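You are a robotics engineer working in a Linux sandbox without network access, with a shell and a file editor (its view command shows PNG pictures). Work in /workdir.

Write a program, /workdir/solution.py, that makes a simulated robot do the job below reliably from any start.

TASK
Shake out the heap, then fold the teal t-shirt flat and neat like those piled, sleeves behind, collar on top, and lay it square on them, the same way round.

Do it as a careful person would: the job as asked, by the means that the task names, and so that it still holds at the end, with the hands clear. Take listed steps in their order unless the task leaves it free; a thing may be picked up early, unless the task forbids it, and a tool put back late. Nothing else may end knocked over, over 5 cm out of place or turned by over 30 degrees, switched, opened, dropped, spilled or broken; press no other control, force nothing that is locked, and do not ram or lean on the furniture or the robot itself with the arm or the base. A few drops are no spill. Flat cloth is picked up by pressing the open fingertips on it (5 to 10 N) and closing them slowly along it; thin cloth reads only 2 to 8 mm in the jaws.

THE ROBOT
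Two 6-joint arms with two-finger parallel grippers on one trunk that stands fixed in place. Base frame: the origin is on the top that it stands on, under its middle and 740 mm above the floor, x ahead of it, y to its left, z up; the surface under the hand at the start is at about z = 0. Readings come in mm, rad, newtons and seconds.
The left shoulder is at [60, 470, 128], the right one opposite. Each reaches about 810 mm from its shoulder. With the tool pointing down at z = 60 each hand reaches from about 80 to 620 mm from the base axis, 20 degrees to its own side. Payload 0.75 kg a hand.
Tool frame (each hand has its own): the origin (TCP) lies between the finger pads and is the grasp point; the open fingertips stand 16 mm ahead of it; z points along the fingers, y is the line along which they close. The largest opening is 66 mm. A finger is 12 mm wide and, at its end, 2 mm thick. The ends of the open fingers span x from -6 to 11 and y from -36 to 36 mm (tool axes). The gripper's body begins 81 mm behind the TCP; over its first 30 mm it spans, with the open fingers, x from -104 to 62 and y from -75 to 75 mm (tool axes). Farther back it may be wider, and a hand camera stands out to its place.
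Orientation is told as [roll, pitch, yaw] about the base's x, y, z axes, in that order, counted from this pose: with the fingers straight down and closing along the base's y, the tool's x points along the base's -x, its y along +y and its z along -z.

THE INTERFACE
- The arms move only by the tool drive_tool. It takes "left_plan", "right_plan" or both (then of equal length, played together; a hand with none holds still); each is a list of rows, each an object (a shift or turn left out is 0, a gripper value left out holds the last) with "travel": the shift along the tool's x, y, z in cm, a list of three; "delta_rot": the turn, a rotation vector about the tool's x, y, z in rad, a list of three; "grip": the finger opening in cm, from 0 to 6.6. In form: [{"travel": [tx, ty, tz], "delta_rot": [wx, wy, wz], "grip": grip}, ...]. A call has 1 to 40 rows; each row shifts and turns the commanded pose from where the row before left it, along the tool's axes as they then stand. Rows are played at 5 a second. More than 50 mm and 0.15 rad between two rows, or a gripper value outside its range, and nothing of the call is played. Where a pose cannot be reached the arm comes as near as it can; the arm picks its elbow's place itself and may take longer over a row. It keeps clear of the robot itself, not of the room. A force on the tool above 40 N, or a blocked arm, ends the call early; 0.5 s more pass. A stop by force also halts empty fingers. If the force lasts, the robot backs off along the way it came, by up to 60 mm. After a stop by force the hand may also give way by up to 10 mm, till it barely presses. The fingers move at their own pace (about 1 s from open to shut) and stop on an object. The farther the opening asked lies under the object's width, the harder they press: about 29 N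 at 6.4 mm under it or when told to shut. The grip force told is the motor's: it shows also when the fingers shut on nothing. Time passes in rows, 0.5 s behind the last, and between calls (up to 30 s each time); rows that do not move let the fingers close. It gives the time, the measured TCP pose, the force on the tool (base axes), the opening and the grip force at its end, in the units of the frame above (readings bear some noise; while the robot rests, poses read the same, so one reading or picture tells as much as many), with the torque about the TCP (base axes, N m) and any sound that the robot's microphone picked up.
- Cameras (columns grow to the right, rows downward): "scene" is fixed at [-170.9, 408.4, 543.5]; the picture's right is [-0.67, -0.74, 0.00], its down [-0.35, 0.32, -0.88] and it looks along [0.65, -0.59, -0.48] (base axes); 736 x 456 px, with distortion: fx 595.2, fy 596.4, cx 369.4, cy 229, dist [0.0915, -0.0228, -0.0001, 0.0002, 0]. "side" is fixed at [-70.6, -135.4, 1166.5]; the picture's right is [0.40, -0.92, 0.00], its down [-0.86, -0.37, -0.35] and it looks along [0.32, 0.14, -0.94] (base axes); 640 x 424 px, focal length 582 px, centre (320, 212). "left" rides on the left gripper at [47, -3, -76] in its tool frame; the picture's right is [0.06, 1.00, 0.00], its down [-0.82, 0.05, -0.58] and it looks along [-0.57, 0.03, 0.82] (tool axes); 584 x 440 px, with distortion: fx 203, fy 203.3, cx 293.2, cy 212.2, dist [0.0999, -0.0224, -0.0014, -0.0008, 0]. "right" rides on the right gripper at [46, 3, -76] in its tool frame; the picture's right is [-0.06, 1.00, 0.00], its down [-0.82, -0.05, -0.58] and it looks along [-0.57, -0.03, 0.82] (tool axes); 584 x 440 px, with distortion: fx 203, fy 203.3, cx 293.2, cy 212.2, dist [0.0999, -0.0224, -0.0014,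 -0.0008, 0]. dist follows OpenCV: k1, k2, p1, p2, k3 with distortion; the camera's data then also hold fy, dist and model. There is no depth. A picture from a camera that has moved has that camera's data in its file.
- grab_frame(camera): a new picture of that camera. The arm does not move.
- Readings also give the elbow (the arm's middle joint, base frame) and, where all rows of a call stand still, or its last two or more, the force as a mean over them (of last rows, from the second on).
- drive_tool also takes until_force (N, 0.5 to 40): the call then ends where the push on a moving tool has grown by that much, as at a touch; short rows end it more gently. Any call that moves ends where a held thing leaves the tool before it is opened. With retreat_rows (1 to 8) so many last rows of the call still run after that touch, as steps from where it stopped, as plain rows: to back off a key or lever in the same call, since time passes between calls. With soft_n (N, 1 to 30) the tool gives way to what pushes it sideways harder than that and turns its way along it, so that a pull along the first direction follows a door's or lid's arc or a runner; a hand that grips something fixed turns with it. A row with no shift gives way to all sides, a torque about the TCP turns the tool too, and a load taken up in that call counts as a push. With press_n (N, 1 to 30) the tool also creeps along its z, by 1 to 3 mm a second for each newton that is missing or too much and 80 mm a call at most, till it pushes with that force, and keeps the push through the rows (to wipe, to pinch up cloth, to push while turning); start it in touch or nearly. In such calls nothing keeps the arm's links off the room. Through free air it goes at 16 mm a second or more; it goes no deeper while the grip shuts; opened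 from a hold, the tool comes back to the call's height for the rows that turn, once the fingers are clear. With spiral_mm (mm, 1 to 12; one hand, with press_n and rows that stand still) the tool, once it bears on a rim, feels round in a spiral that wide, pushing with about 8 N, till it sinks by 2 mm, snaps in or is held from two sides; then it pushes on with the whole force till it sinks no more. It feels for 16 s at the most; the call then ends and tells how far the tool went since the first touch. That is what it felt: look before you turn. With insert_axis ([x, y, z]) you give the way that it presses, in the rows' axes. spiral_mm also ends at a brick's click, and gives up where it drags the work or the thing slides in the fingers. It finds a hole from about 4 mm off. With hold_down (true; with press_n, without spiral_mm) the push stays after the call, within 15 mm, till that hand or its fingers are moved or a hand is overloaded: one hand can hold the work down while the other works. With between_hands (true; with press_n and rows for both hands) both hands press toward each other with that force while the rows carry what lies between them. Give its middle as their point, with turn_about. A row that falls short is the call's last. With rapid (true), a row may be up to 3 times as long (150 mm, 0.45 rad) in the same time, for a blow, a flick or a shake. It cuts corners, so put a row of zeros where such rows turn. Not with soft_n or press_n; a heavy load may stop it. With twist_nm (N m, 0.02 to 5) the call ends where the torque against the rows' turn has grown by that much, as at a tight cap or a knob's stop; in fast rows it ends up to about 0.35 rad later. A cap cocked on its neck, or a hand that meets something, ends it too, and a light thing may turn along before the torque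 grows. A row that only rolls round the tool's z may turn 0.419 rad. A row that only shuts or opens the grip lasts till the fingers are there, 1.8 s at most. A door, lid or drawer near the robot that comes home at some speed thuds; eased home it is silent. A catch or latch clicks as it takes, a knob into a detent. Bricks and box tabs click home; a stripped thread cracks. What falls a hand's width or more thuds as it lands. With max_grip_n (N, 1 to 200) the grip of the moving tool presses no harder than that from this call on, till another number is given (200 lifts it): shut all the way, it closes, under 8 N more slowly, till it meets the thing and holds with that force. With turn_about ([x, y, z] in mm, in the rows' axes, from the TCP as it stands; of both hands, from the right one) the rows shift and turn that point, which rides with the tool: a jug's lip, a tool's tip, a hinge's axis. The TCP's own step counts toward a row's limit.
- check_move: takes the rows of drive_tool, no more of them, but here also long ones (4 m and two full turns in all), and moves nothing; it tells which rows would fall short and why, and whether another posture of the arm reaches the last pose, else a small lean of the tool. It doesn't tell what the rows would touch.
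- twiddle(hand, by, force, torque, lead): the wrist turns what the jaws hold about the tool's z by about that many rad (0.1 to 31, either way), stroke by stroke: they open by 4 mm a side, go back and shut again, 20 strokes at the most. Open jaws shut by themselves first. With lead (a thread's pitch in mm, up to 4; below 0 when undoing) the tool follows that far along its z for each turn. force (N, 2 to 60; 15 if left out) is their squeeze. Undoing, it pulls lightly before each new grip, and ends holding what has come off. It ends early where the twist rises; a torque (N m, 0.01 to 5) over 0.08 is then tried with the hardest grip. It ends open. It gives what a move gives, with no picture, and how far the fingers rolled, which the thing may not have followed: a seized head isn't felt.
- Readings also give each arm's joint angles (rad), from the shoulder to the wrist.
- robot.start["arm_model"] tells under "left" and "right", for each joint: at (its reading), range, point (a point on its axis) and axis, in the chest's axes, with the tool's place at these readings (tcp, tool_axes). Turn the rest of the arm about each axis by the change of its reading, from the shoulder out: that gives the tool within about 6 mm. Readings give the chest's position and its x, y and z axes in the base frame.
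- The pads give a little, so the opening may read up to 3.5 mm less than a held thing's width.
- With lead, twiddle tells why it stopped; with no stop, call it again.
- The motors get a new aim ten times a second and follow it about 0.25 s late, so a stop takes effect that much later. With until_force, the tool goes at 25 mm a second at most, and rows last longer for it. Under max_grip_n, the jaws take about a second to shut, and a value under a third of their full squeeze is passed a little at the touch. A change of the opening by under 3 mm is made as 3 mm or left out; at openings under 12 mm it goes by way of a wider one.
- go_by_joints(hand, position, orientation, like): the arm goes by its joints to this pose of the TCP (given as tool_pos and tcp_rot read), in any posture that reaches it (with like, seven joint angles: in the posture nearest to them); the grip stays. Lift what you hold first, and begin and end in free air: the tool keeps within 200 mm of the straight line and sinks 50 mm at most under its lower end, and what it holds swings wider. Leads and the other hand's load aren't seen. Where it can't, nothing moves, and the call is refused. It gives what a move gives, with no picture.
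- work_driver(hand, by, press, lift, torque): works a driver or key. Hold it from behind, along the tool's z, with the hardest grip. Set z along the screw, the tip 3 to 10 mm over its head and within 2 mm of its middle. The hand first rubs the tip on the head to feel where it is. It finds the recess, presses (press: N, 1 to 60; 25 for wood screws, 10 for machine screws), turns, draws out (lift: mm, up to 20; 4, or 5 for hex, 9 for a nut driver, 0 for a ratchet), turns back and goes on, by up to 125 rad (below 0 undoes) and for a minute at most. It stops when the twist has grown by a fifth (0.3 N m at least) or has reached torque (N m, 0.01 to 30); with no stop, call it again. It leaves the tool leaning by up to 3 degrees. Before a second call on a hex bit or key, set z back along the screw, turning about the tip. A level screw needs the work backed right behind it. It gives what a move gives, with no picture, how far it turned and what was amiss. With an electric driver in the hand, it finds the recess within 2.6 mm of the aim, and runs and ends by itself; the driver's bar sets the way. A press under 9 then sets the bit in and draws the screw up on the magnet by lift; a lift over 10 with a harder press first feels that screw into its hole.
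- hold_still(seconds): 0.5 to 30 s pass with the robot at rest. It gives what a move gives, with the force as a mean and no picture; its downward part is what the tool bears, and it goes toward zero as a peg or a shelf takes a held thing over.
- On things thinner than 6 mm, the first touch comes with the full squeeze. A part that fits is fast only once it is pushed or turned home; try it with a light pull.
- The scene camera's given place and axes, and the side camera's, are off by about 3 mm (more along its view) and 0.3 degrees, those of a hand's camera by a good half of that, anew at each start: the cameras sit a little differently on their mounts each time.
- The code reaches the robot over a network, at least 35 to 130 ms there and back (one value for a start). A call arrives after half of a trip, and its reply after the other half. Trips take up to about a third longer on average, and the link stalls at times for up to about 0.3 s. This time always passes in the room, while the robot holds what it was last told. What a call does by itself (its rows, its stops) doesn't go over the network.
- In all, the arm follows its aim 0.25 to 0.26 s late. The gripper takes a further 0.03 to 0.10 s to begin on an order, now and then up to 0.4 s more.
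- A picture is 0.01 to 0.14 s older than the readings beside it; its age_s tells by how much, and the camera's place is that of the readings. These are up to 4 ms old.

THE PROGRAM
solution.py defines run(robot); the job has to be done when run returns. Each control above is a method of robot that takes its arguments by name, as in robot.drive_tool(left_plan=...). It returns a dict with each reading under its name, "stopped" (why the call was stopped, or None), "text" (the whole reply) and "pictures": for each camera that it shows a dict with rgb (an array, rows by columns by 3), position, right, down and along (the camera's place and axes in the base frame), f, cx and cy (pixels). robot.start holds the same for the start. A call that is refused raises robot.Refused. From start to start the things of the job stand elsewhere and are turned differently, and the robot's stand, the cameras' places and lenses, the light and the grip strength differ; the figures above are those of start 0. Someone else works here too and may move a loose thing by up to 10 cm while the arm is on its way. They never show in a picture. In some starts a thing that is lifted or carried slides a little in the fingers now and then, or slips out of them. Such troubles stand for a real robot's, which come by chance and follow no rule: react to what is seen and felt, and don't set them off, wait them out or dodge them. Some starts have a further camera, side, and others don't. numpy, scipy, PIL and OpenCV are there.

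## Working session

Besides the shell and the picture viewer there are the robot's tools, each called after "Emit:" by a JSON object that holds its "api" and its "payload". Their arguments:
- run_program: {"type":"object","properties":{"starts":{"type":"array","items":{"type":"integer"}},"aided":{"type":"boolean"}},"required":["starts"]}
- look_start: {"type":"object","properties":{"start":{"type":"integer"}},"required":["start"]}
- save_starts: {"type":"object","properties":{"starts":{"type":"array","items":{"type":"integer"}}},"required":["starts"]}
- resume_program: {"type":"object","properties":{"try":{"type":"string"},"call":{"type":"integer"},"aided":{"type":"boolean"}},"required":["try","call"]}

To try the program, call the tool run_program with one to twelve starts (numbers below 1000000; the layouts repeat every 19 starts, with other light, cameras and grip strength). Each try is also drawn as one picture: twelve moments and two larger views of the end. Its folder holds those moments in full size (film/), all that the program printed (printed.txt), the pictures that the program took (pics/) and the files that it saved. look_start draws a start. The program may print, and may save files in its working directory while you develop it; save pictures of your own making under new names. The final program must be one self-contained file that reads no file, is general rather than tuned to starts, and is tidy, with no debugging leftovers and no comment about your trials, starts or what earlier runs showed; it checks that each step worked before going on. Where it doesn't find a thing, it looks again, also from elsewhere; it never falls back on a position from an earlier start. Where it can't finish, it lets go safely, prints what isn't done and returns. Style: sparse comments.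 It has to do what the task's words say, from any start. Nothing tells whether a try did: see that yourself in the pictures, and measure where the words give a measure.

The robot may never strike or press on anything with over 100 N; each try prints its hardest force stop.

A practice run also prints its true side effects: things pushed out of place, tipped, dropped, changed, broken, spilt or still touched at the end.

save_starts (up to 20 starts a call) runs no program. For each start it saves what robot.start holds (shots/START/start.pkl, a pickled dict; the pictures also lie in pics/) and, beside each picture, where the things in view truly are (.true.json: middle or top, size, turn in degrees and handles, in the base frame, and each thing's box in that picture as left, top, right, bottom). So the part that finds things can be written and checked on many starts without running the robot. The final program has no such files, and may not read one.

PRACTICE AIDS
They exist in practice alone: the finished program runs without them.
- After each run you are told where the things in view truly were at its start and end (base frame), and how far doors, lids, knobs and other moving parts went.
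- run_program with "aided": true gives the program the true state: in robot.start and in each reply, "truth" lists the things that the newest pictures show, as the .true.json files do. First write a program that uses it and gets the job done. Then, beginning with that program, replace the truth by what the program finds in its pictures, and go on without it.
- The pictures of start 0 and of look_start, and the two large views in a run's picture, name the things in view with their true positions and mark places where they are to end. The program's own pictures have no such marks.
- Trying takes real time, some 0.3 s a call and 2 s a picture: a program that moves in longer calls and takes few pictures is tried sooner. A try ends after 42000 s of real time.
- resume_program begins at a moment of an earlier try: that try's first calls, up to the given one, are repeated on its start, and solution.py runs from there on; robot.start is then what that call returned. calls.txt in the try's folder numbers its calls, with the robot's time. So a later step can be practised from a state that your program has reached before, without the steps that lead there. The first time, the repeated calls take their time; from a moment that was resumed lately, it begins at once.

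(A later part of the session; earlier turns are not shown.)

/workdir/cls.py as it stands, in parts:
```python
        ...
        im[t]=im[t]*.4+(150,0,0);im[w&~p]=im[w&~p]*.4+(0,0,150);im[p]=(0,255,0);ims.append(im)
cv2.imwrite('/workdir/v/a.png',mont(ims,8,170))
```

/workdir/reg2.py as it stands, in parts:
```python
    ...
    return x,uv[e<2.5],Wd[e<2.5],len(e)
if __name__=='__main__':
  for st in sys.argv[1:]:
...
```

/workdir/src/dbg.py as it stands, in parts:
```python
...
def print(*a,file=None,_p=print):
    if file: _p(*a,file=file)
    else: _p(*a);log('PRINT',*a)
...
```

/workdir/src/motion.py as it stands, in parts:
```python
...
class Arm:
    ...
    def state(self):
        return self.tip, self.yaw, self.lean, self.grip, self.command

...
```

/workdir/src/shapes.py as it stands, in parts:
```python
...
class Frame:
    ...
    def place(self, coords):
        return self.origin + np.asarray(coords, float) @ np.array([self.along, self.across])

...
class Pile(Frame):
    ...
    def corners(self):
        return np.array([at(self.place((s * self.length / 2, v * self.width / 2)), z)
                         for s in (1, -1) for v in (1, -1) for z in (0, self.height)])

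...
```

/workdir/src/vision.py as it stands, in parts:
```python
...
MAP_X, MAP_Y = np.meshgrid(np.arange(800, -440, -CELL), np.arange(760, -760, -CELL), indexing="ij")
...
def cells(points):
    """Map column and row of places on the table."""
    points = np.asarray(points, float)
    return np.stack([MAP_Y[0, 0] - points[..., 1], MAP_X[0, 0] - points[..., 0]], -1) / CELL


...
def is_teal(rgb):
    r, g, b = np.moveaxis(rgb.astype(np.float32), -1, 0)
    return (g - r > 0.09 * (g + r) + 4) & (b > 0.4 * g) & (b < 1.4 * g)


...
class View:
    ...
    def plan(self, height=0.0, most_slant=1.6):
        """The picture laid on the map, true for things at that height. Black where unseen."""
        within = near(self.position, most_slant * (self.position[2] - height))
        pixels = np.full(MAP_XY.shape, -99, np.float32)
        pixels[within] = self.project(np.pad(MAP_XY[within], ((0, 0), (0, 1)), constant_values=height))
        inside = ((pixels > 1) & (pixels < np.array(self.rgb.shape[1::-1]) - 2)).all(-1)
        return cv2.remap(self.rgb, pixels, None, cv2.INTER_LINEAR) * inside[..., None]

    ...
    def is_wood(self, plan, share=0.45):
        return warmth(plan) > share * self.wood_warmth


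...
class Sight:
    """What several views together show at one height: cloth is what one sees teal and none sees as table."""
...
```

```bash
cd /workdir && cat runs/015_start11/log.txt | cut -c1-260
```

```text
> survey call 0 []
  go 1 t3 real 2  | l [270. 500. 300.] e [ 1.  1. -1.] F [ 6. -0.  2.] o 66.0 | r [ 270. -500.  300.] e [-1. -3. -7.] F [-1.  0. -7.] o 66.0
  go 4 t6 real 5  | l [300. 260. 230.] e [-1.  1. -1.] F [-8.  6. -7.] o 66.0 | r [ 300. -260.  230.] e [-2. -3.  1.] F [-8. -8. -7.] o 66.0
  go 7 t9 real 7  | l [250. 170. 190.] e [1. 2. 3.] F [-1.  5.  1.] o 66.0 | r [ 250. -170.  190.] e [-0. -2.  5.] F [ 0. -1.  3.] o 66.0
  go 10 t10 real 9  | l [330. 160. 210.] e [-2.  3.  1.] F [-7.  6. -4.] o 66.0 | r [ 330. -160.  210.] e [-1. -5.  1.] F [-8. -8. -5.] o 66.0
  go 13 t13 real 12  | l [150. 190. 190.] e [ 3. -2. -4.] F [  5. -10.   1.] o 66.0 | r [ 150. -190.  190.] e [ 5.  2. -2.] F [ 5. 11.  2.] o 66.0
  go 16 t16 real 15  | l [200. 160. 200.] e [ 2. -2. -2.] F [ 7. -8.  3.] o 66.0 | r [ 200. -160.  200.] e [ 1.  0. -1.] F [8. 8. 4.] o 66.0
  go 19 t18 real 17  | l [300. 230. 340.] e [-0.  0. -5.] F [-1.  0. -5.] o 66.0 | r [ 300. -230.  340.] e [-3. -2. -0.] F [ -4.  -5. -10.] o 66.0
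  go 22 t21 real 20  | l [140. 300. 280.] e [ 3. -1. -0.] F [ 4. -5.  5.] o 66.0 | r [ 140. -300.  280.] e [ 2. -1. -0.] F [4. 6. 6.] o 66.0
  go 25 t25 real 24  | l [360. 400. 300.] e [-3. -1. -0.] F [-7.  2. -7.] o 66.0 | r [ 360. -400.  300.] e [-4. -1. -3.] F [-9. -2. -7.] o 66.0
> view_closely call 27 [[410.5 395.8]]
  reg 133(43,12.3) 143(38,11.7) 82(39,11.3) 95(40,14.0) 169(36,10.4) 126(40,12.6) 92(42,12.5) 57(39,6.5) 174(26,5.7) 111(26,3.4) 77(23,3.0) 60(29,8.3) 144(23,5.3) 120(24,4.3) 82(24,4.3) 103(33,5.2) 139(4,1.5) 146(3,0.7) 95(6,1.9) 116(4,1.4) 167(2,0.8) 149(5,2.
  go 28 t47 real 103  | l [287. 491. 290.] e [ 5.  2. -1.] F [6. 0. 4.] o 66.0
  reg 37(3,1.1)
  go 31 t50 real 107  | l [363. 320. 290.] e [-5. -3.  0.] F [-8.  5. -8.] o 66.0
< view_closely 4 views
  dump 1 close calls 33
pile Pile([373.  384.5],19.2,220x188x35,fl [413.1 398.5]) station Frame([  50.9 -170. ],-10.0) (array([ 0.5, -0.1, -0.3, -1.3,  1.9,  1.1]), array([ 7.3,  1.8, -0.7])) (array([ 0. , -0. , -0.1, -0.2, -0.3,  1.3]), array([0.4, 2.2, 0.6]))
  dump 2 survey calls 33
> observe call 33 []
  reg 27(3,1.5)
  go 34 t60 real 123  | l [187. 221. 360.] e [ 1. -0. -2.] F [ 3. -7.  9.] o 66.0 | r [ 199. -142.  360.] e [-3. -5.  0.] F [ -4.  -9. -10.] o 66.0
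< observe Sight(30008,white 680)
  dump 3 look calls 37
> shirt_frame call 37 []
> find_hem call 37 []
> spread call 37 []
> pinch call 37 [{left:[[213.6 138. ], -0.94, [ 0.2 -0.2], 45], right:[[353.  -51.5], 2.21, [-0.2  0.2], 45]}]
  reg 219(2,0.6) 177(4,1.7)
  go 38 t65 real 128  | l [214. 138. 135.] e [4. 1. 4.] F [ 0. -1.  5.] o 45.0 | r [353. -51. 135.] e [1. 3. 3.] F [-12. -13.  -5.] o 45.0
  reg 32(7,2.9) 26(7,2.8)
  go 42 t67 real 131  | l [214. 138.  40.] e [3. 0. 4.] F [ 1. -1.  5.] o 45.0 | r [353. -51.  40.] e [5. 8. 8.] F [2. 2. 5.] o 45.0
  go 43 t68 real 137  | l [214. 138.  -1.] e [ 1. -2.  4.] F [-1. -2.  5.] o 45.0 | r [353. -51.  -6.] e [-1.  0. 10.] F [ 4.  4. 10.] o 45.3
  go 44 t69 real 144  | l [214. 138.  -4.] e [ 1. -2.  6.] F [-0.  1. 16.] o 45.0
  go 45 t71 real 165  | l [214. 138.  -5.] e [-3. -5.  7.] F [-4.  0. 16.] o 2.2 | r [353. -51.  -7.] e [-5. -3. 11.] F [-6. -8. 15.] o 1.9
  go 46 t75 real 194  | l [279. -83. 400.] e [-3.  2. -3.] F [-5. 10. -6.] o 1.9 | r [ 236. -330.  400.] e [-1. -7. -4.] F [ 1.  2. -8.] o 1.6
  go 46 t75 real 194  | l [279. -83. 400.] e [-3.  2. -3.] F [-5. 10. -6.] o 1.9 | r [ 236. -330.  400.] e [-1. -7. -4.] F [ 1.  2. -8.] o 1.6
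  SETBACK spread no smooth way for the arm
PRINT no smooth way for the arm
> recover call 46 []
  go 47 t79 real 221  | l [279. -83. 160.] e [ -4.   1. -21.] F [ 1. -1. -6.] o 44.6 | r [ 236. -330.  160.] e [-4. -3. -5.] F [ 0.  0. -6.] o 45.0
> observe call 47 []
  go 48 t81 real 226  | l [188. 219. 360.] e [-6. -2. -7.] F [-0. -1. -6.] o 65.7 | r [ 200. -143.  360.] e [-4. -6. -1.] F [ -3.  -8. -12.] o 65.7
  reg 148(4,1.5) 179(3,1.5)
  go 52 t84 real 232  | l [286. 314. 360.] e [ 0.  5. -2.] F [-6.  3. -7.] o 65.7
> view_closely call 54 [[410.3 397.6]]
  reg 83(2,1.7)
  go 55 t87 real 235  | l [287. 492. 290.] e [ 3. -4.  0.] F [ 1. -0.  5.] o 65.7
  reg 90(5,2.5)
  go 58 t91 real 239  | l [364. 322. 290.] e [-0.  2. -2.] F [-8.  6. -8.] o 65.7
< view_closely 4 views
  dump 4 close calls 60
  reg 24(5,1.9)
  go 61 t98 real 246  | l [330. 150. 360.] e [ 2.  2. -2.] F [-3.  4. -2.] o 65.7 | r [ 220. -368.  360.] e [ 2. -0.  0.] F [5. 3. 6.] o 65.7
  reg 122(5,3.1) 174(3,1.6)
  go 65 t103 real 253  | l [286. 314. 360.] e [-0. -3. -0.] F [ 6. -4.  8.] o 65.7
> view_closely call 67 [[410.4 397.8]]
  reg 89(5,3.2)
  go 68 t106 real 256  | l [287. 492. 290.] e [-1.  0. -0.] F [ 0. -1.  4.] o 65.7
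  reg 83(5,2.0)
  go 71 t110 real 260  | l [364. 322. 290.] e [-0.  1. -1.] F [-8.  6. -8.] o 65.7
< view_closely 4 views
  dump 5 close calls 73
< observe Sight(51508,white 2888)
  dump 6 look calls 73
> shirt_frame call 73 []
> find_hem call 73 []
< find_hem [[[349.2 -94. ], [-0.8 -0.6]], [[ 297.9 -377.9], [-0.6  0.8]]]
> lay_flat call 73 [[[[349.2 -94. ], [-0.8 -0.6]], [[ 297.9 -377.9], [-0.6  0.8]]]]
> pinch call 73 [{left:[[342.6 -98.6], -0.96, [0. 0.], 45], right:[[ 293.3 -371.3], 0.61, [0. 0.], 45]}]
  reg 24(4,1.8)
  go 74 t116 real 267  | l [343. -99. 135.] e [0. 1. 0.] F [-4.  9.  1.] o 44.6 | r [ 293. -371.  135.] e [-0.  4.  3.] F [1. 0. 4.] o 45.0
  reg 29(2,0.7) 50(4,1.0)
  go 78 t119 real 271  | l [343. -99.  40.] e [ 0. -1.  3.] F [0. 0. 5.] o 44.6 | r [ 293. -371.   40.] e [2. 5. 6.] F [1. 1. 4.] o 45.0
  go 79 t120 real 282  | l [343. -99. -10.] e [ 2. -4. 14.] F [-4.  6. 12.] o 44.6 | r [ 293. -371.   -2.] e [2. 2. 7.] F [ 0.  0. 17.] o 45.0
  go 80 t123 real 317  | l [343. -99. -12.] e [ -9. -11.  16.] F [  4. -16.  15.] o 3.1 | r [ 293. -371.   -3.] e [3. 6. 7.] F [-2.  3. 20.] o 3.1
  go 81 t126 real 364  | l [282. -70. 485.] e [  3.  -5. -15.] F [  7. -16.  12.] o 2.8 | r [ 234. -343.  485.] e [-5. -8. -3.] F [ -4.   1. -13.] o 2.5
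  go 82 t127 real 369  | l [283. -66. 485.] e [  2.  -8. -14.] F [  8. -20.  15.] o 2.8 | r [ 233. -347.  485.] e [-2. -8.  0.] F [6. 2. 8.] o 2.5
  go 82 t127 real 370  | l [283. -66. 485.] e [  2.  -8. -14.] F [  8. -20.  15.] o 2.8 | r [ 233. -347.  485.] e [-2. -8.  0.] F [6. 2. 8.] o 2.5
  SETBACK lay_flat no smooth way for the arm
PRINT no smooth way for the arm
> recover call 82 []
  go 83 t131 real 397  | l [283. -66. 160.] e [  1.   3. -20.] F [ 1. -2. -7.] o 44.3 | r [ 233. -347.  160.] e [-3. -4. -5.] F [ 0.  1. -7.] o 44.6
> observe call 83 []
  go 84 t133 real 398  | l [200.  64. 360.] e [  0.  -1. -11.] F [ 1. -1. -6.] o 66.0 | r [ 174. -318.  360.] e [-2. -6. -1.] F [ -2.  -4. -11.] o 65.7
  reg 199(2,1.7) 173(7,3.9)
  go 88 t137 real 403  | l [286. 314. 360.] e [ 3. -0. -0.] F [ 6. -4.  7.] o 66.0
> view_closely call 90 [[410.4 398.1]]
  reg 74(4,2.3)
  go 91 t140 real 407  | l [287. 492. 290.] e [-5.  2. -0.] F [ 1. -0.  6.] o 66.0
  reg 61(4,1.5)
  go 94 t144 real 410  | l [364. 322. 290.] e [ 1.  1. -2.] F [-7.  6. -8.] o 66.0
< view_closely 4 views
  dump 7 close calls 96
< observe Sight(50448,white 3288)
  dump 8 look calls 96
> shirt_frame call 96 []
> find_hem call 96 []
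< find_hem [[[329.9 -35.1], [-0.7 -0.7]], [[ 311.2 -363.6], [-0.7  0.7]]]
> lay_flat call 96 [[[[329.9 -35.1], [-0.7 -0.7]], [[ 311.2 -363.6], [-0.7  0.7]]]]
> pinch call 96 [{left:[[323.9 -40.4], -0.84, [0. 0.], 45], right:[[ 305.8 -357.6], 0.73, [0. 0.], 45]}]
  reg 21(4,1.4)
  go 97 t150 real 416  | l [324. -40. 135.] e [ 1.  1. -3.] F [-8. 18. -3.] o 45.0 | r [ 306. -358.  135.] e [0. 6. 2.] F [0. 1. 3.] o 44.6
  reg 42(4,1.1) 51(1,1.4)
  go 101 t152 real 422  | l [324. -40.  40.] e [ 1.  3. -2.] F [-9. 20. -1.] o 45.0 | r [ 306. -358.   40.] e [2. 6. 4.] F [2. 1. 6.] o 44.6
  go 102 t154 real 436  | l [324. -40. -10.] e [ 4. -6. 13.] F [-0.  1. 13.] o 45.0 | r [ 306. -358.   -2.] e [2. 3. 6.] F [ 1.  1. 16.] o 45.0
  go 103 t156 real 477  | l [324. -40. -11.] e [ -5. -13.  13.] F [-8. 10. 10.] o 2.5 | r [ 306. -358.   -3.] e [2. 5. 7.] F [-2.  2. 15.] o 3.1
  go 104 t160 real 520  | l [283. -66. 485.] e [  3. -12. -19.] F [ 2. -4. -3.] o 2.5 | r [ 233. -347.  485.] e [-2. -8. -6.] F [ -0.   2. -10.] o 3.1
  go 105 t161 real 526  | l [283. -66. 485.] e [  3. -11. -13.] F [  8. -16.  12.] o 2.5 | r [ 233. -347.  485.] e [-3. -7. -5.] F [ -2.   3. -11.] o 3.1
  go 105 t161 real 527  | l [283. -66. 485.] e [  3. -11. -13.] F [  8. -16.  12.] o 2.5 | r [ 233. -347.  485.] e [-3. -7. -5.] F [ -2.   3. -11.] o 3.1
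  SETBACK lay_flat no smooth way for the arm
PRINT no smooth way for the arm
> recover call 105 []
  go 106 t165 real 572  | l [283. -66. 160.] e [ -1.  -2. -21.] F [ 2. -3. -6.] o 45.0 | r [ 233. -347.  160.] e [-4. -1. -5.] F [ 0.  1. -7.] o 45.3
> observe call 106 []
  go 107 t167 real 581  | l [200.  64. 360.] e [ -1.  -8. -10.] F [ 1. -1. -6.] o 65.7 | r [ 177. -320.  360.] e [-3. -6. -3.] F [ -1.  -4. -10.] o 66.0
  reg 186(3,2.1) 203(7,4.2)
  go 111 t171 real 587  | l [286. 314. 360.] e [ 3.  2. -0.] F [ 6. -4.  7.] o 65.7
> view_closely call 113 [[410.5 397.9]]
  reg 79(3,1.9)
  go 114 t174 real 591  | l [287. 492. 290.] e [-5.  2.  1.] F [ 0. -1.  5.] o 65.7
  reg 61(5,1.9)
  go 117 t177 real 595  | l [364. 322. 290.] e [ 1.  2. -1.] F [-7.  6. -8.] o 65.7
< view_closely 4 views
  dump 9 close calls 119
< observe Sight(40576,white 0)
  dump 10 look calls 119
> shirt_frame call 119 []
> find_hem call 119 []
< find_hem [[[313.2 -42.8], [-0.8 -0.6]], [[ 286.3 -363.9], [-0.6  0.8]]]
> lay_flat call 119 [[[[313.2 -42.8], [-0.8 -0.6]], [[ 286.3 -363.9], [-0.6  0.8]]]]
> pinch call 119 [{left:[[307.1 -48. ], -0.87, [0. 0.], 45], right:[[ 281.2 -357.8], 0.70, [0. 0.], 45]}]
  reg 25(4,1.9)
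  go 120 t183 real 602  | l [307. -48. 135.] e [ 2.  0. -1.] F [-9. 20. -5.] o 45.0 | r [ 281. -358.  135.] e [3. 4. 4.] F [0. 1. 4.] o 45.0
  reg 41(4,1.0) 48(1,0.7)
  go 124 t186 real 608  | l [307. -48.  40.] e [ 2. -2.  3.] F [-6. 12.  1.] o 45.0 | r [ 281. -358.   40.] e [5. 5. 4.] F [2. 2. 5.] o 45.0
  go 125 t187 real 625  | l [307. -48. -10.] e [ 3. -4. 13.] F [  6. -13.  15.] o 44.6 | r [ 281. -358.   -2.] e [3. 5. 8.] F [ 2.  2. 16.] o 45.3
  go 126 t190 real 665  | l [307. -48. -11.] e [-7. -9. 15.] F [ 1. -6. 15.] o 3.1 | r [ 281. -358.   -3.] e [3. 7. 7.] F [ 3.  5. 16.] o 2.5
  go 127 t193 real 703  | l [283. -66. 485.] e [  2.  -7. -15.] F [  8. -15.  10.] o 3.1 | r [ 233. -347.  485.] e [-7. -9. -2.] F [ -2.   1. -12.] o 2.5
  go 128 t194 real 711  | l [283. -66. 485.] e [  1.  -7. -13.] F [  8. -17.  13.] o 3.1 | r [ 233. -347.  485.] e [-7. -9. -2.] F [ -3.   1. -11.] o 2.5
  go 128 t194 real 711  | l [283. -66. 485.] e [  1.  -7. -13.] F [  8. -17.  13.] o 3.1 | r [ 233. -347.  485.] e [-7. -9. -2.] F [ -3.   1. -11.] o 2.5
  SETBACK lay_flat no smooth way for the arm
PRINT no smooth way for the arm
> recover call 128 []
  go 129 t199 real 753  | l [283. -66. 160.] e [ -2.   1. -20.] F [ 0. -1. -7.] o 44.6 | r [ 233. -347.  160.] e [-5. -3. -7.] F [ 1. -0. -7.] o 44.6
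  go 130 t200 real 754  | l [283. -66. 160.] e [ -2.   1. -19.] F [-0. -2. -6.] o 44.6 | r [ 233. -347.  160.] e [-6. -3. -6.] F [ 1.  0. -8.] o 44.6
  go 131 t205 real 758  | l [270. 470. 300.] e [ 0.  1. -4.] F [ 0.  0. -7.] o 44.6 | r [ 270. -470.  300.] e [-5. -3. -3.] F [-6.  1. -7.] o 44.6
```

```bash
cd /workdir && cat > dv.py <<'EOF'
"""dump viewer helpers"""
import pickle,glob,sys,os,importlib.util
import numpy as np,cv2
def lib():
    src=''.join(open(f'/workdir/src/{n}.py').read() for n in ('motion','vision','shapes','job'))
    import types
    m=types.ModuleType('S');exec(compile(src,'S','exec'),m.__dict__);return m
S=lib()
def mk(cls,d):
    if not d: return None
    o=object.__new__(cls);o.__dict__.update(d);return o
def load(f):
    d=pickle.load(open(f,'rb'))
    d['views']=[mk(S.View,dict(v,rgb=np.ascontiguousarray(cv2.imdecode(v['rgb'],1)[...,::-1]))) for v in d['views']]
    d['pile']=mk(S.Pile,d['pile']);d['station']=mk(S.Frame,d['station'])
    return d
def mosaic(views,h,slant=1.3):
    acc=np.zeros(S.MAP_X.shape+(3,));w=np.zeros(S.MAP_X.shape)
    for v in views:
        p=v.plan(h,slant).astype(float)
        k=(p.max(-1)>0)*(0.02+(S.is_teal(p)|v.is_wood(p))*1.0)*(v.focal[0]/v.position[2])**2
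        acc+=p*k[...,None];w+=k
    return (acc/np.maximum(w,1e-9)[...,None]).astype(np.uint8)
class Canvas:
    def __init__(s,img,box=(-150,650,-480,480),z=1.0):
        s.z=z;(u0,v0),(u1,v1)=S.cells([(box[1],box[3]),(box[0],box[2])]).astype(int)
        u0,v0=max(u0,0),max(v0,0);s.o=np.array([u0,v0])
        s.im=cv2.resize(np.ascontiguousarray(img[v0:v1,u0:u1]),None,fx=z,fy=z,interpolation=cv2.INTER_CUBIC);s.sl=(slice(v0,v1),slice(u0,u1))
    def px(s,p): return np.round((S.cells(np.asarray(p)[...,:2])-s.o+.5)*s.z-.5).astype(np.int32)
    def line(s,p,c,closed=True): cv2.polylines(s.im,[s.px(p)],closed,c,1)
    def dot(s,p,c,r=3): cv2.circle(s.im,tuple(int(a) for a in s.px(p)),r,c,-1)
    def mask(s,m,c):
        m=cv2.resize(m[s.sl].astype(np.uint8),s.im.shape[1::-1],interpolation=cv2.INTER_NEAREST)
        cv2.drawContours(s.im,cv2.findContours(m,cv2.RETR_LIST,cv2.CHAIN_APPROX_NONE)[0],-1,c,1)
    def text(s,t,row=0): cv2.putText(s.im,t,(4,14+14*row),0,.45,(255,255,0),1)
def sheet(ims,cols,out='/workdir/v/a.png'):
    h=max(i.shape[0] for i in ims);w=max(i.shape[1] for i in ims)
    ims=[np.pad(i,((0,h-i.shape[0]+2),(0,w-i.shape[1]+2),(0,0))) for i in ims]
    while len(ims)%cols: ims.append(ims[0]*0)
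    cv2.imwrite(out,np.vstack([np.hstack(ims[i:i+cols]) for i in range(0,len(ims),cols)])[...,::-1])
def draw(f,z=1.0,box=(-150,650,-480,480),fit=False):
    d=load(f);h=d['height'];c=Canvas(mosaic(d['views'],h),box,z)
    if 'close' not in f:
        s=S.Sight(d['views'],h,d['pile']);c.mask(s.cloth,(255,0,255))
        if fit and len(s.points):
            m=s.points.mean(0);c=Canvas(mosaic(d['views'],h),(m[0]-fit,m[0]+fit,m[1]-fit,m[1]+fit),z);c.mask(s.cloth,(255,0,255))
    st=os.path.dirname(f)+'/state.pkl'
    if os.path.exists(st) and not fit: c.mask(pickle.load(open(st,'rb'))['table'],(0,0,255))
    if d['pile']: c.line(d['pile'].corners()[[0,2,6,4]],(255,0,0))
    if d['station'] and 'survey' in f: c.line(d['station'].place(S.SHIRT_OUTLINE),(255,255,255))
    c.text(f.split('runs/')[-1][:-4]);return c.im
if __name__=='__main__':
    cols=int(sys.argv[1]);z=float(sys.argv[2]);fit=int(sys.argv[3])
    fs=[f for a in sys.argv[4:] for f in sorted(glob.glob('/workdir/runs/'+a+'*.pkl')) if 'state' not in f]
    sheet([draw(f,z,fit=fit) for f in fs],cols)
EOF
python dv.py 4 1 0 '015_*/*survey'; for i in runs/015_*; do echo $i $(grep ^pile $i/log.txt | cut -c1-100); done
```

```text
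runs/015_start0 pile Pile([510.4 254.4],-21.9,220x192x35,fl [548.3 239.3]) station Frame([161.2 170. ],-50.0) (array
runs/015_start1 pile Pile([518. 134.3],-47.2,221x187x36,fl [547.7 103.8]) station Frame([177. 160.],-65.0) (array([
runs/015_start10 pile Pile([366.3 339.2],7.6,221x183x36,fl [408.8 346.1]) station Frame([ 50.9 -170. ],-10.0) (array
runs/015_start11 pile Pile([373. 384.5],19.2,220x188x35,fl [413.1 398.5]) station Frame([ 50.9 -170. ],-10.0) (arra
runs/015_start12 pile Pile([247.8 297. ],-16.1,223x189x28,fl [289.7 284.5]) station Frame([ 50.9 -170. ],-10.0) (arr
runs/015_start14 pile Pile([346.5 374.3],-16.5,221x187x36,fl [388. 363.2]) station Frame([ 50.9 -170. ],-10.0) (arr
runs/015_start2 pile Pile([476.6 187.4],-43.9,223x187x37,fl [509.1 160.4]) station Frame([113.9 30. ],-40.0) (array
runs/015_start5 pile Pile([272.8 280.4],14.5,220x185x36,fl [314.5 289. ]) station Frame([ 50.9 -170. ],-10.0) (arra
```

View /workdir/v/a.png

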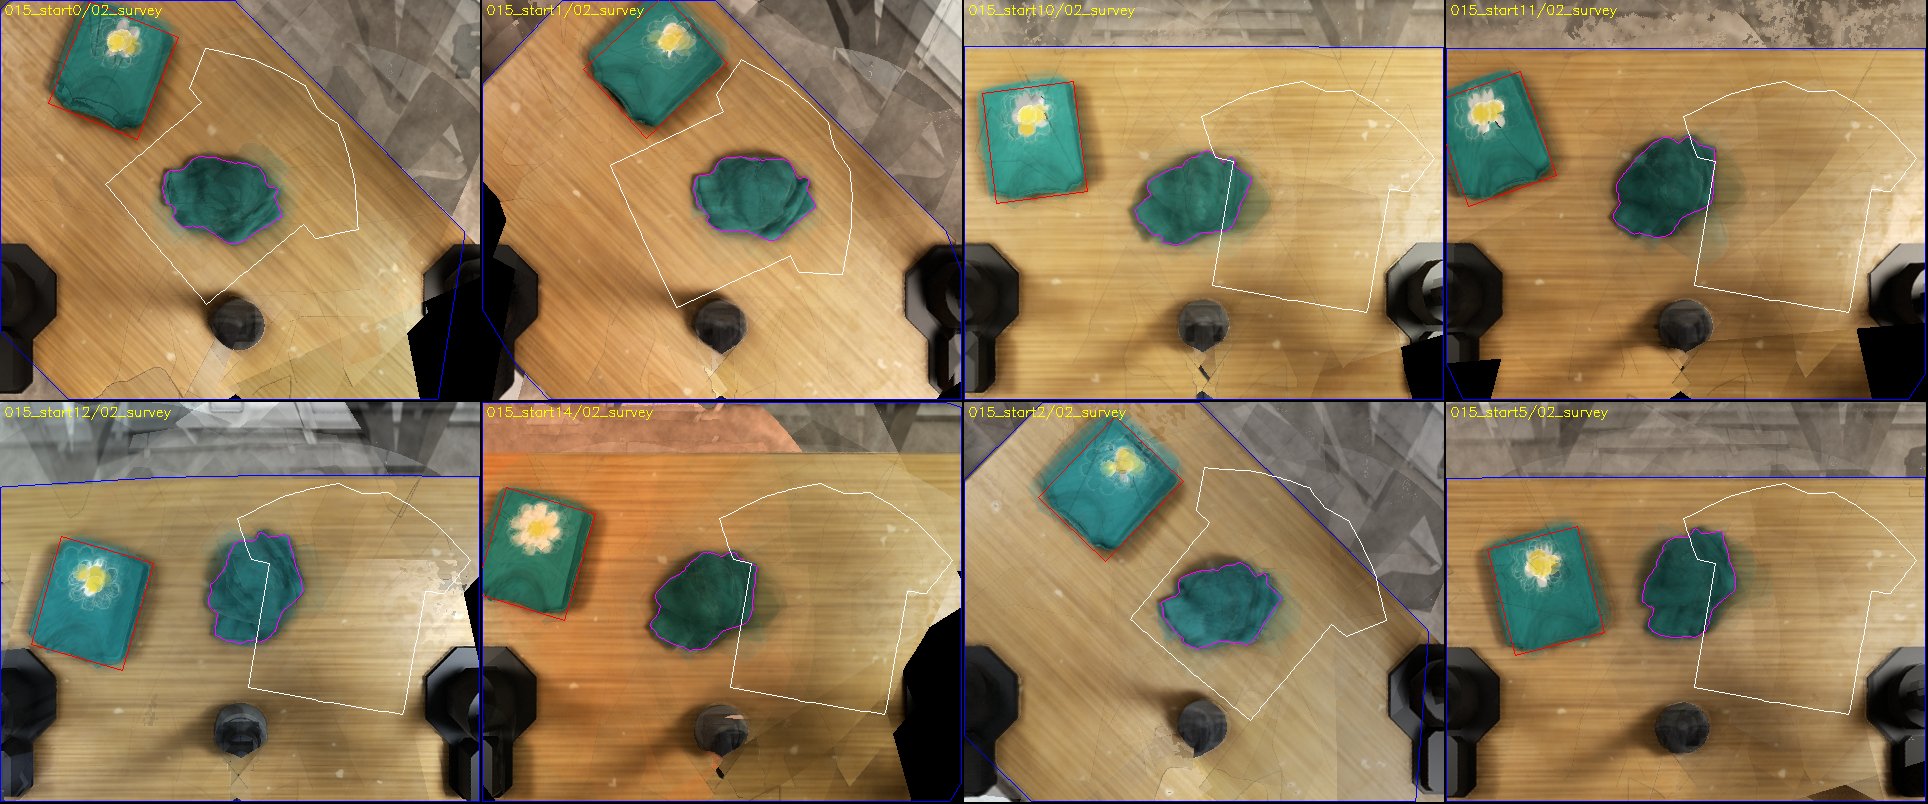

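```bash
cd /workdir && python -c "
import pickle,numpy as np
np.set_printoptions(precision=0,suppress=True,linewidth=200)
t=pickle.load(open('tables.pkl','rb'));p=pickle.load(open('piles.pkl','rb'))
print(type(t),type(p))
for k in list(t)[:19]: print(k,np.array(t[k]).round().tolist(),p[k])
" | cut -c1-250; grep -h -B3 -A3 "force on" runs/015_start2/log.txt runs/015_start12/log.txt | cut -c1-250
```

```text
<class 'dict'> <class 'dict'>
0 [[98.0, -554.0], [-474.0, 18.0], [297.0, 789.0], [869.0, 217.0]] (array([506., 256.]), np.float64(1.2042771838760873))
1 [[-149.0, -823.0], [-739.0, -233.0], [197.0, 703.0], [787.0, 113.0]] (array([520., 136.]), np.float64(0.7504915783575618))
2 [[86.0, -554.0], [-484.0, 16.0], [240.0, 740.0], [810.0, 170.0]] (array([473., 191.]), np.float64(0.8203047484373349))
3 [[-129.0, -773.0], [-707.0, -195.0], [161.0, 673.0], [739.0, 95.0]] (array([415.,  85.]), 0.5)
4 [[-60.0, -690.0], [-60.0, 718.0], [750.0, 718.0], [750.0, -690.0]] (array([ 301., -481.]), np.float64(-1.6057029118347832))
5 [[-304.0, -718.0], [-304.0, 536.0], [504.0, 536.0], [504.0, -718.0]] (array([273., 273.]), np.float64(1.8151424220741028))
6 [[-164.0, -824.0], [-748.0, -240.0], [161.0, 669.0], [745.0, 85.0]] (array([308., 139.]), np.float64(0.4886921905584123))
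7 [[138.0, -504.0], [-441.0, 75.0], [241.0, 757.0], [820.0, 178.0]] (array([485., 283.]), np.float64(0.7330382858376184))
8 [[79.0, -563.0], [-490.0, 6.0], [234.0, 730.0], [803.0, 161.0]] (array([493., 154.]), np.float64(1.3788101090755203))
9 [[315.0, -813.0], [-514.0, 16.0], [57.0, 587.0], [886.0, -242.0]] (array([ 50., 224.]), np.float64(2.530727415391778))
10 [[-252.0, -446.0], [-252.0, 580.0], [554.0, 580.0], [554.0, -446.0]] (array([359., 337.]), np.float64(1.710422666954443))
11 [[-262.0, -470.0], [-262.0, 580.0], [552.0, 580.0], [552.0, -470.0]] (array([368., 384.]), np.float64(1.9198621771937625))
12 [[-298.0, -718.0], [-298.0, 536.0], [504.0, 536.0], [504.0, -718.0]] (array([249., 295.]), np.float64(1.2740903539558606))
13 [[-139.0, -781.0], [-720.0, -200.0], [159.0, 679.0], [740.0, 98.0]] (array([333., 121.]), np.float64(1.0297442586766545))
14 [[-282.0, -482.0], [-282.0, 552.0], [550.0, 552.0], [550.0, -482.0]] (array([344., 372.]), np.float64(1.2915436464758039))
15 [[283.0, -799.0], [-596.0, 80.0], [-15.0, 661.0], [864.0, -218.0]] (array([-150.,  280.]), 1.4)
16 [[-92.0, -734.0], [-659.0, -167.0], [250.0, 742.0], [817.0, 175.0]] (array([421., 180.]), np.float64(1.0471975511965976))
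17 [[-18.0, -658.0], [-587.0, -89.0], [175.0, 673.0], [744.0, 104.0]] (array([425., 170.]), np.float64(0.8901179185171081))
18 [[-18.0, -664.0], [-586.0, -96.0], [174.0, 664.0], [742.0, 96.0]] (array([299., 149.]), np.float64(1.1868238913561442))
  reg 24(2,1.1) 26(5,2.1)
  go 95 t152 real 687  | l [383.  30.  40.] e [ 4. -1.  8.] F [ 2. -2.  4.] o 45.0 | r [ 127. -266.   40.] e [3. 4. 3.] F [0. 1. 5.] o 45.0
  go 96 t153 real 697  | l [383.  30.  -7.] e [ 3.  0. 11.] F [ 8. -6. 13.] o 45.6 | r [ 127. -266.   -0.] e [ 3. -1.  5.] F [-4. -8. 29.] o 45.0
  go 97 t154 real 707 stopped in row 1 (right hand): the force on the tool passed its limit at 50 N (the reading | l [383.  32.   4.] e [0. 0. 0.] F [-7.  6. -0.] o 1.5 | r [ 127. -263.    5.] e [0. 0. 0.] F [-1.  1. -0.] o 41.4
  SETBACK pinch stopped in row 1 (right hand): the force on the tool passed its limit at 50 N (the readings are from after the stop)
PRINT stopped in row 1 (right hand): the force on the tool passed its limit at 50 N (the readings are from after the stop)
> recover call 97 []
  go 98 t156 real 720  | l [383.  32. 140.] e [  1.   3. -13.] F [ 1. -0. -6.] o 39.6 | r [ 127. -263.  140.] e [ 3. -6. -6.] F [-1. -0. -7.] o 39.0
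  go 99 t157 real 720  | l [383.  32. 140.] e [  1.   3. -12.] F [-1.  1. -7.] o 39.6 | r [ 127. -263.  140.] e [ 3. -5. -5.] F [-2.  0. -8.] o 39.0
--
  go 61 t94 real 266  | l [261.  36.  40.] e [ 5. -5.  6.] F [ 1. -0.  4.] o 45.1 | r [ 199. -330.   40.] e [4. 5. 4.] F [ 0. -0.  6.] o 45.1
  go 62 t95 real 270  | l [261.  36.  -4.] e [ 1. -1.  6.] F [ 1. -2.  6.] o 45.1 | r [ 199. -330.   -0.] e [2. 2. 7.] F [ -6. -12.  34.] o 46.2
  go 63 t96 real 276  | l [261.  36.  -7.] e [ 0. -1.  8.] F [ 2. -1. 11.] o 45.3
  go 64 t96 real 282 stopped in row 1 (right hand): the force on the tool passed its limit at 68 N (the reading | l [261.  36.   1.] e [0. 0. 0.] F [-0.  2.  1.] o 17.8 | r [ 200. -327.    6.] e [0. 0. 0.] F [ 0. -1.  2.] o 38.9
  SETBACK pinch stopped in row 1 (right hand): the force on the tool passed its limit at 68 N (the readings are from after the stop)
PRINT stopped in row 1 (right hand): the force on the tool passed its limit at 68 N (the readings are from after the stop)
> recover call 64 []
  go 65 t98 real 290  | l [261.  36. 140.] e [ -1.   2. -11.] F [ 0. -1. -6.] o 40.0 | r [ 200. -327.  140.] e [-2. -1. -6.] F [ 0.  0. -6.] o 39.6
> observe call 65 []
--
  go 70 t103 real 296  | l [257.  32. 135.] e [ 1. -1.  9.] F [ 1. -0.  6.] o 45.1 | r [ 196. -330.  135.] e [-2. -1.  3.] F [1. 1. 5.] o 44.7
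  reg - 27(3,1.5)
  go 74 t105 real 299  | l [257.  32.  40.] e [ 2. -5.  8.] F [ 1. -2.  6.] o 45.1 | r [ 196. -330.   40.] e [0. 1. 3.] F [1. 1. 4.] o 44.7
  go 75 t107 real 307 stopped in row 3 (right hand): the force on the tool passed its limit at 50 N (the reading | l [258.  33.   2.] e [0. 0. 0.] F [-3.  4. -2.] o 45.1 | r [ 197. -329.    6.] e [0. 0. 0.] F [-5. -3.  8.] o 45.1
  SETBACK pinch stopped in row 3 (right hand): the force on the tool passed its limit at 50 N (the readings are from after the stop)
PRINT stopped in row 3 (right hand): the force on the tool passed its limit at 50 N (the readings are from after the stop)
> recover call 75 []
  go 76 t108 real 317  | l [258.  33. 140.] e [-2.  1. -9.] F [-0. -1. -7.] o 40.0 | r [ 197. -329.  140.] e [-2.  0. -8.] F [ 1. -1. -6.] o 39.8
> observe call 76 []
--
  go 81 t113 real 324  | l [258.  33. 135.] e [ 2. -4. 12.] F [ 1. -1.  4.] o 45.1 | r [ 196. -330.  135.] e [0. 1. 1.] F [-1.  0.  5.] o 44.9
  reg - 21(3,1.6)
  go 85 t115 real 327  | l [258.  33.  40.] e [ 3. -7. 11.] F [ 1. -1.  5.] o 45.1 | r [ 196. -330.   40.] e [3. 0. 3.] F [0. 1. 4.] o 44.9
  go 86 t117 real 332 stopped in row 3 (right hand): the force on the tool passed its limit at 48 N (the reading | l [258.  33.   6.] e [0. 0. 0.] F [-3.  4. -3.] o 45.1 | r [ 197. -330.    6.] e [0. 0. 0.] F [-4. -3.  7.] o 45.1
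  SETBACK pinch stopped in row 3 (right hand): the force on the tool passed its limit at 48 N (the readings are from after the stop)
PRINT stopped in row 3 (right hand): the force on the tool passed its limit at 48 N (the readings are from after the stop)
> recover call 86 []
  go 87 t118 real 339  | l [258.  33. 140.] e [ -1.  -1. -11.] F [ 0. -0. -6.] o 40.0 | r [ 197. -330.  140.] e [-3.  0. -6.] F [ 0. -0. -6.] o 40.3
  go 88 t119 real 340  | l [258.  33. 140.] e [ -1.  -0. -10.] F [ 1. -1. -7.] o 40.0 | r [ 197. -330.  140.] e [-3. -0. -5.] F [ 2.  1. -6.] o 40.3
```

```bash
cd /workdir && python dv.py 8 0.75 0 '015_start[0125]/*look' '015_start12/*look' && python -c "
import cv2;print(cv2.imread('v/a.png').shape)"
```

```text
(906, 2896, 3)
```

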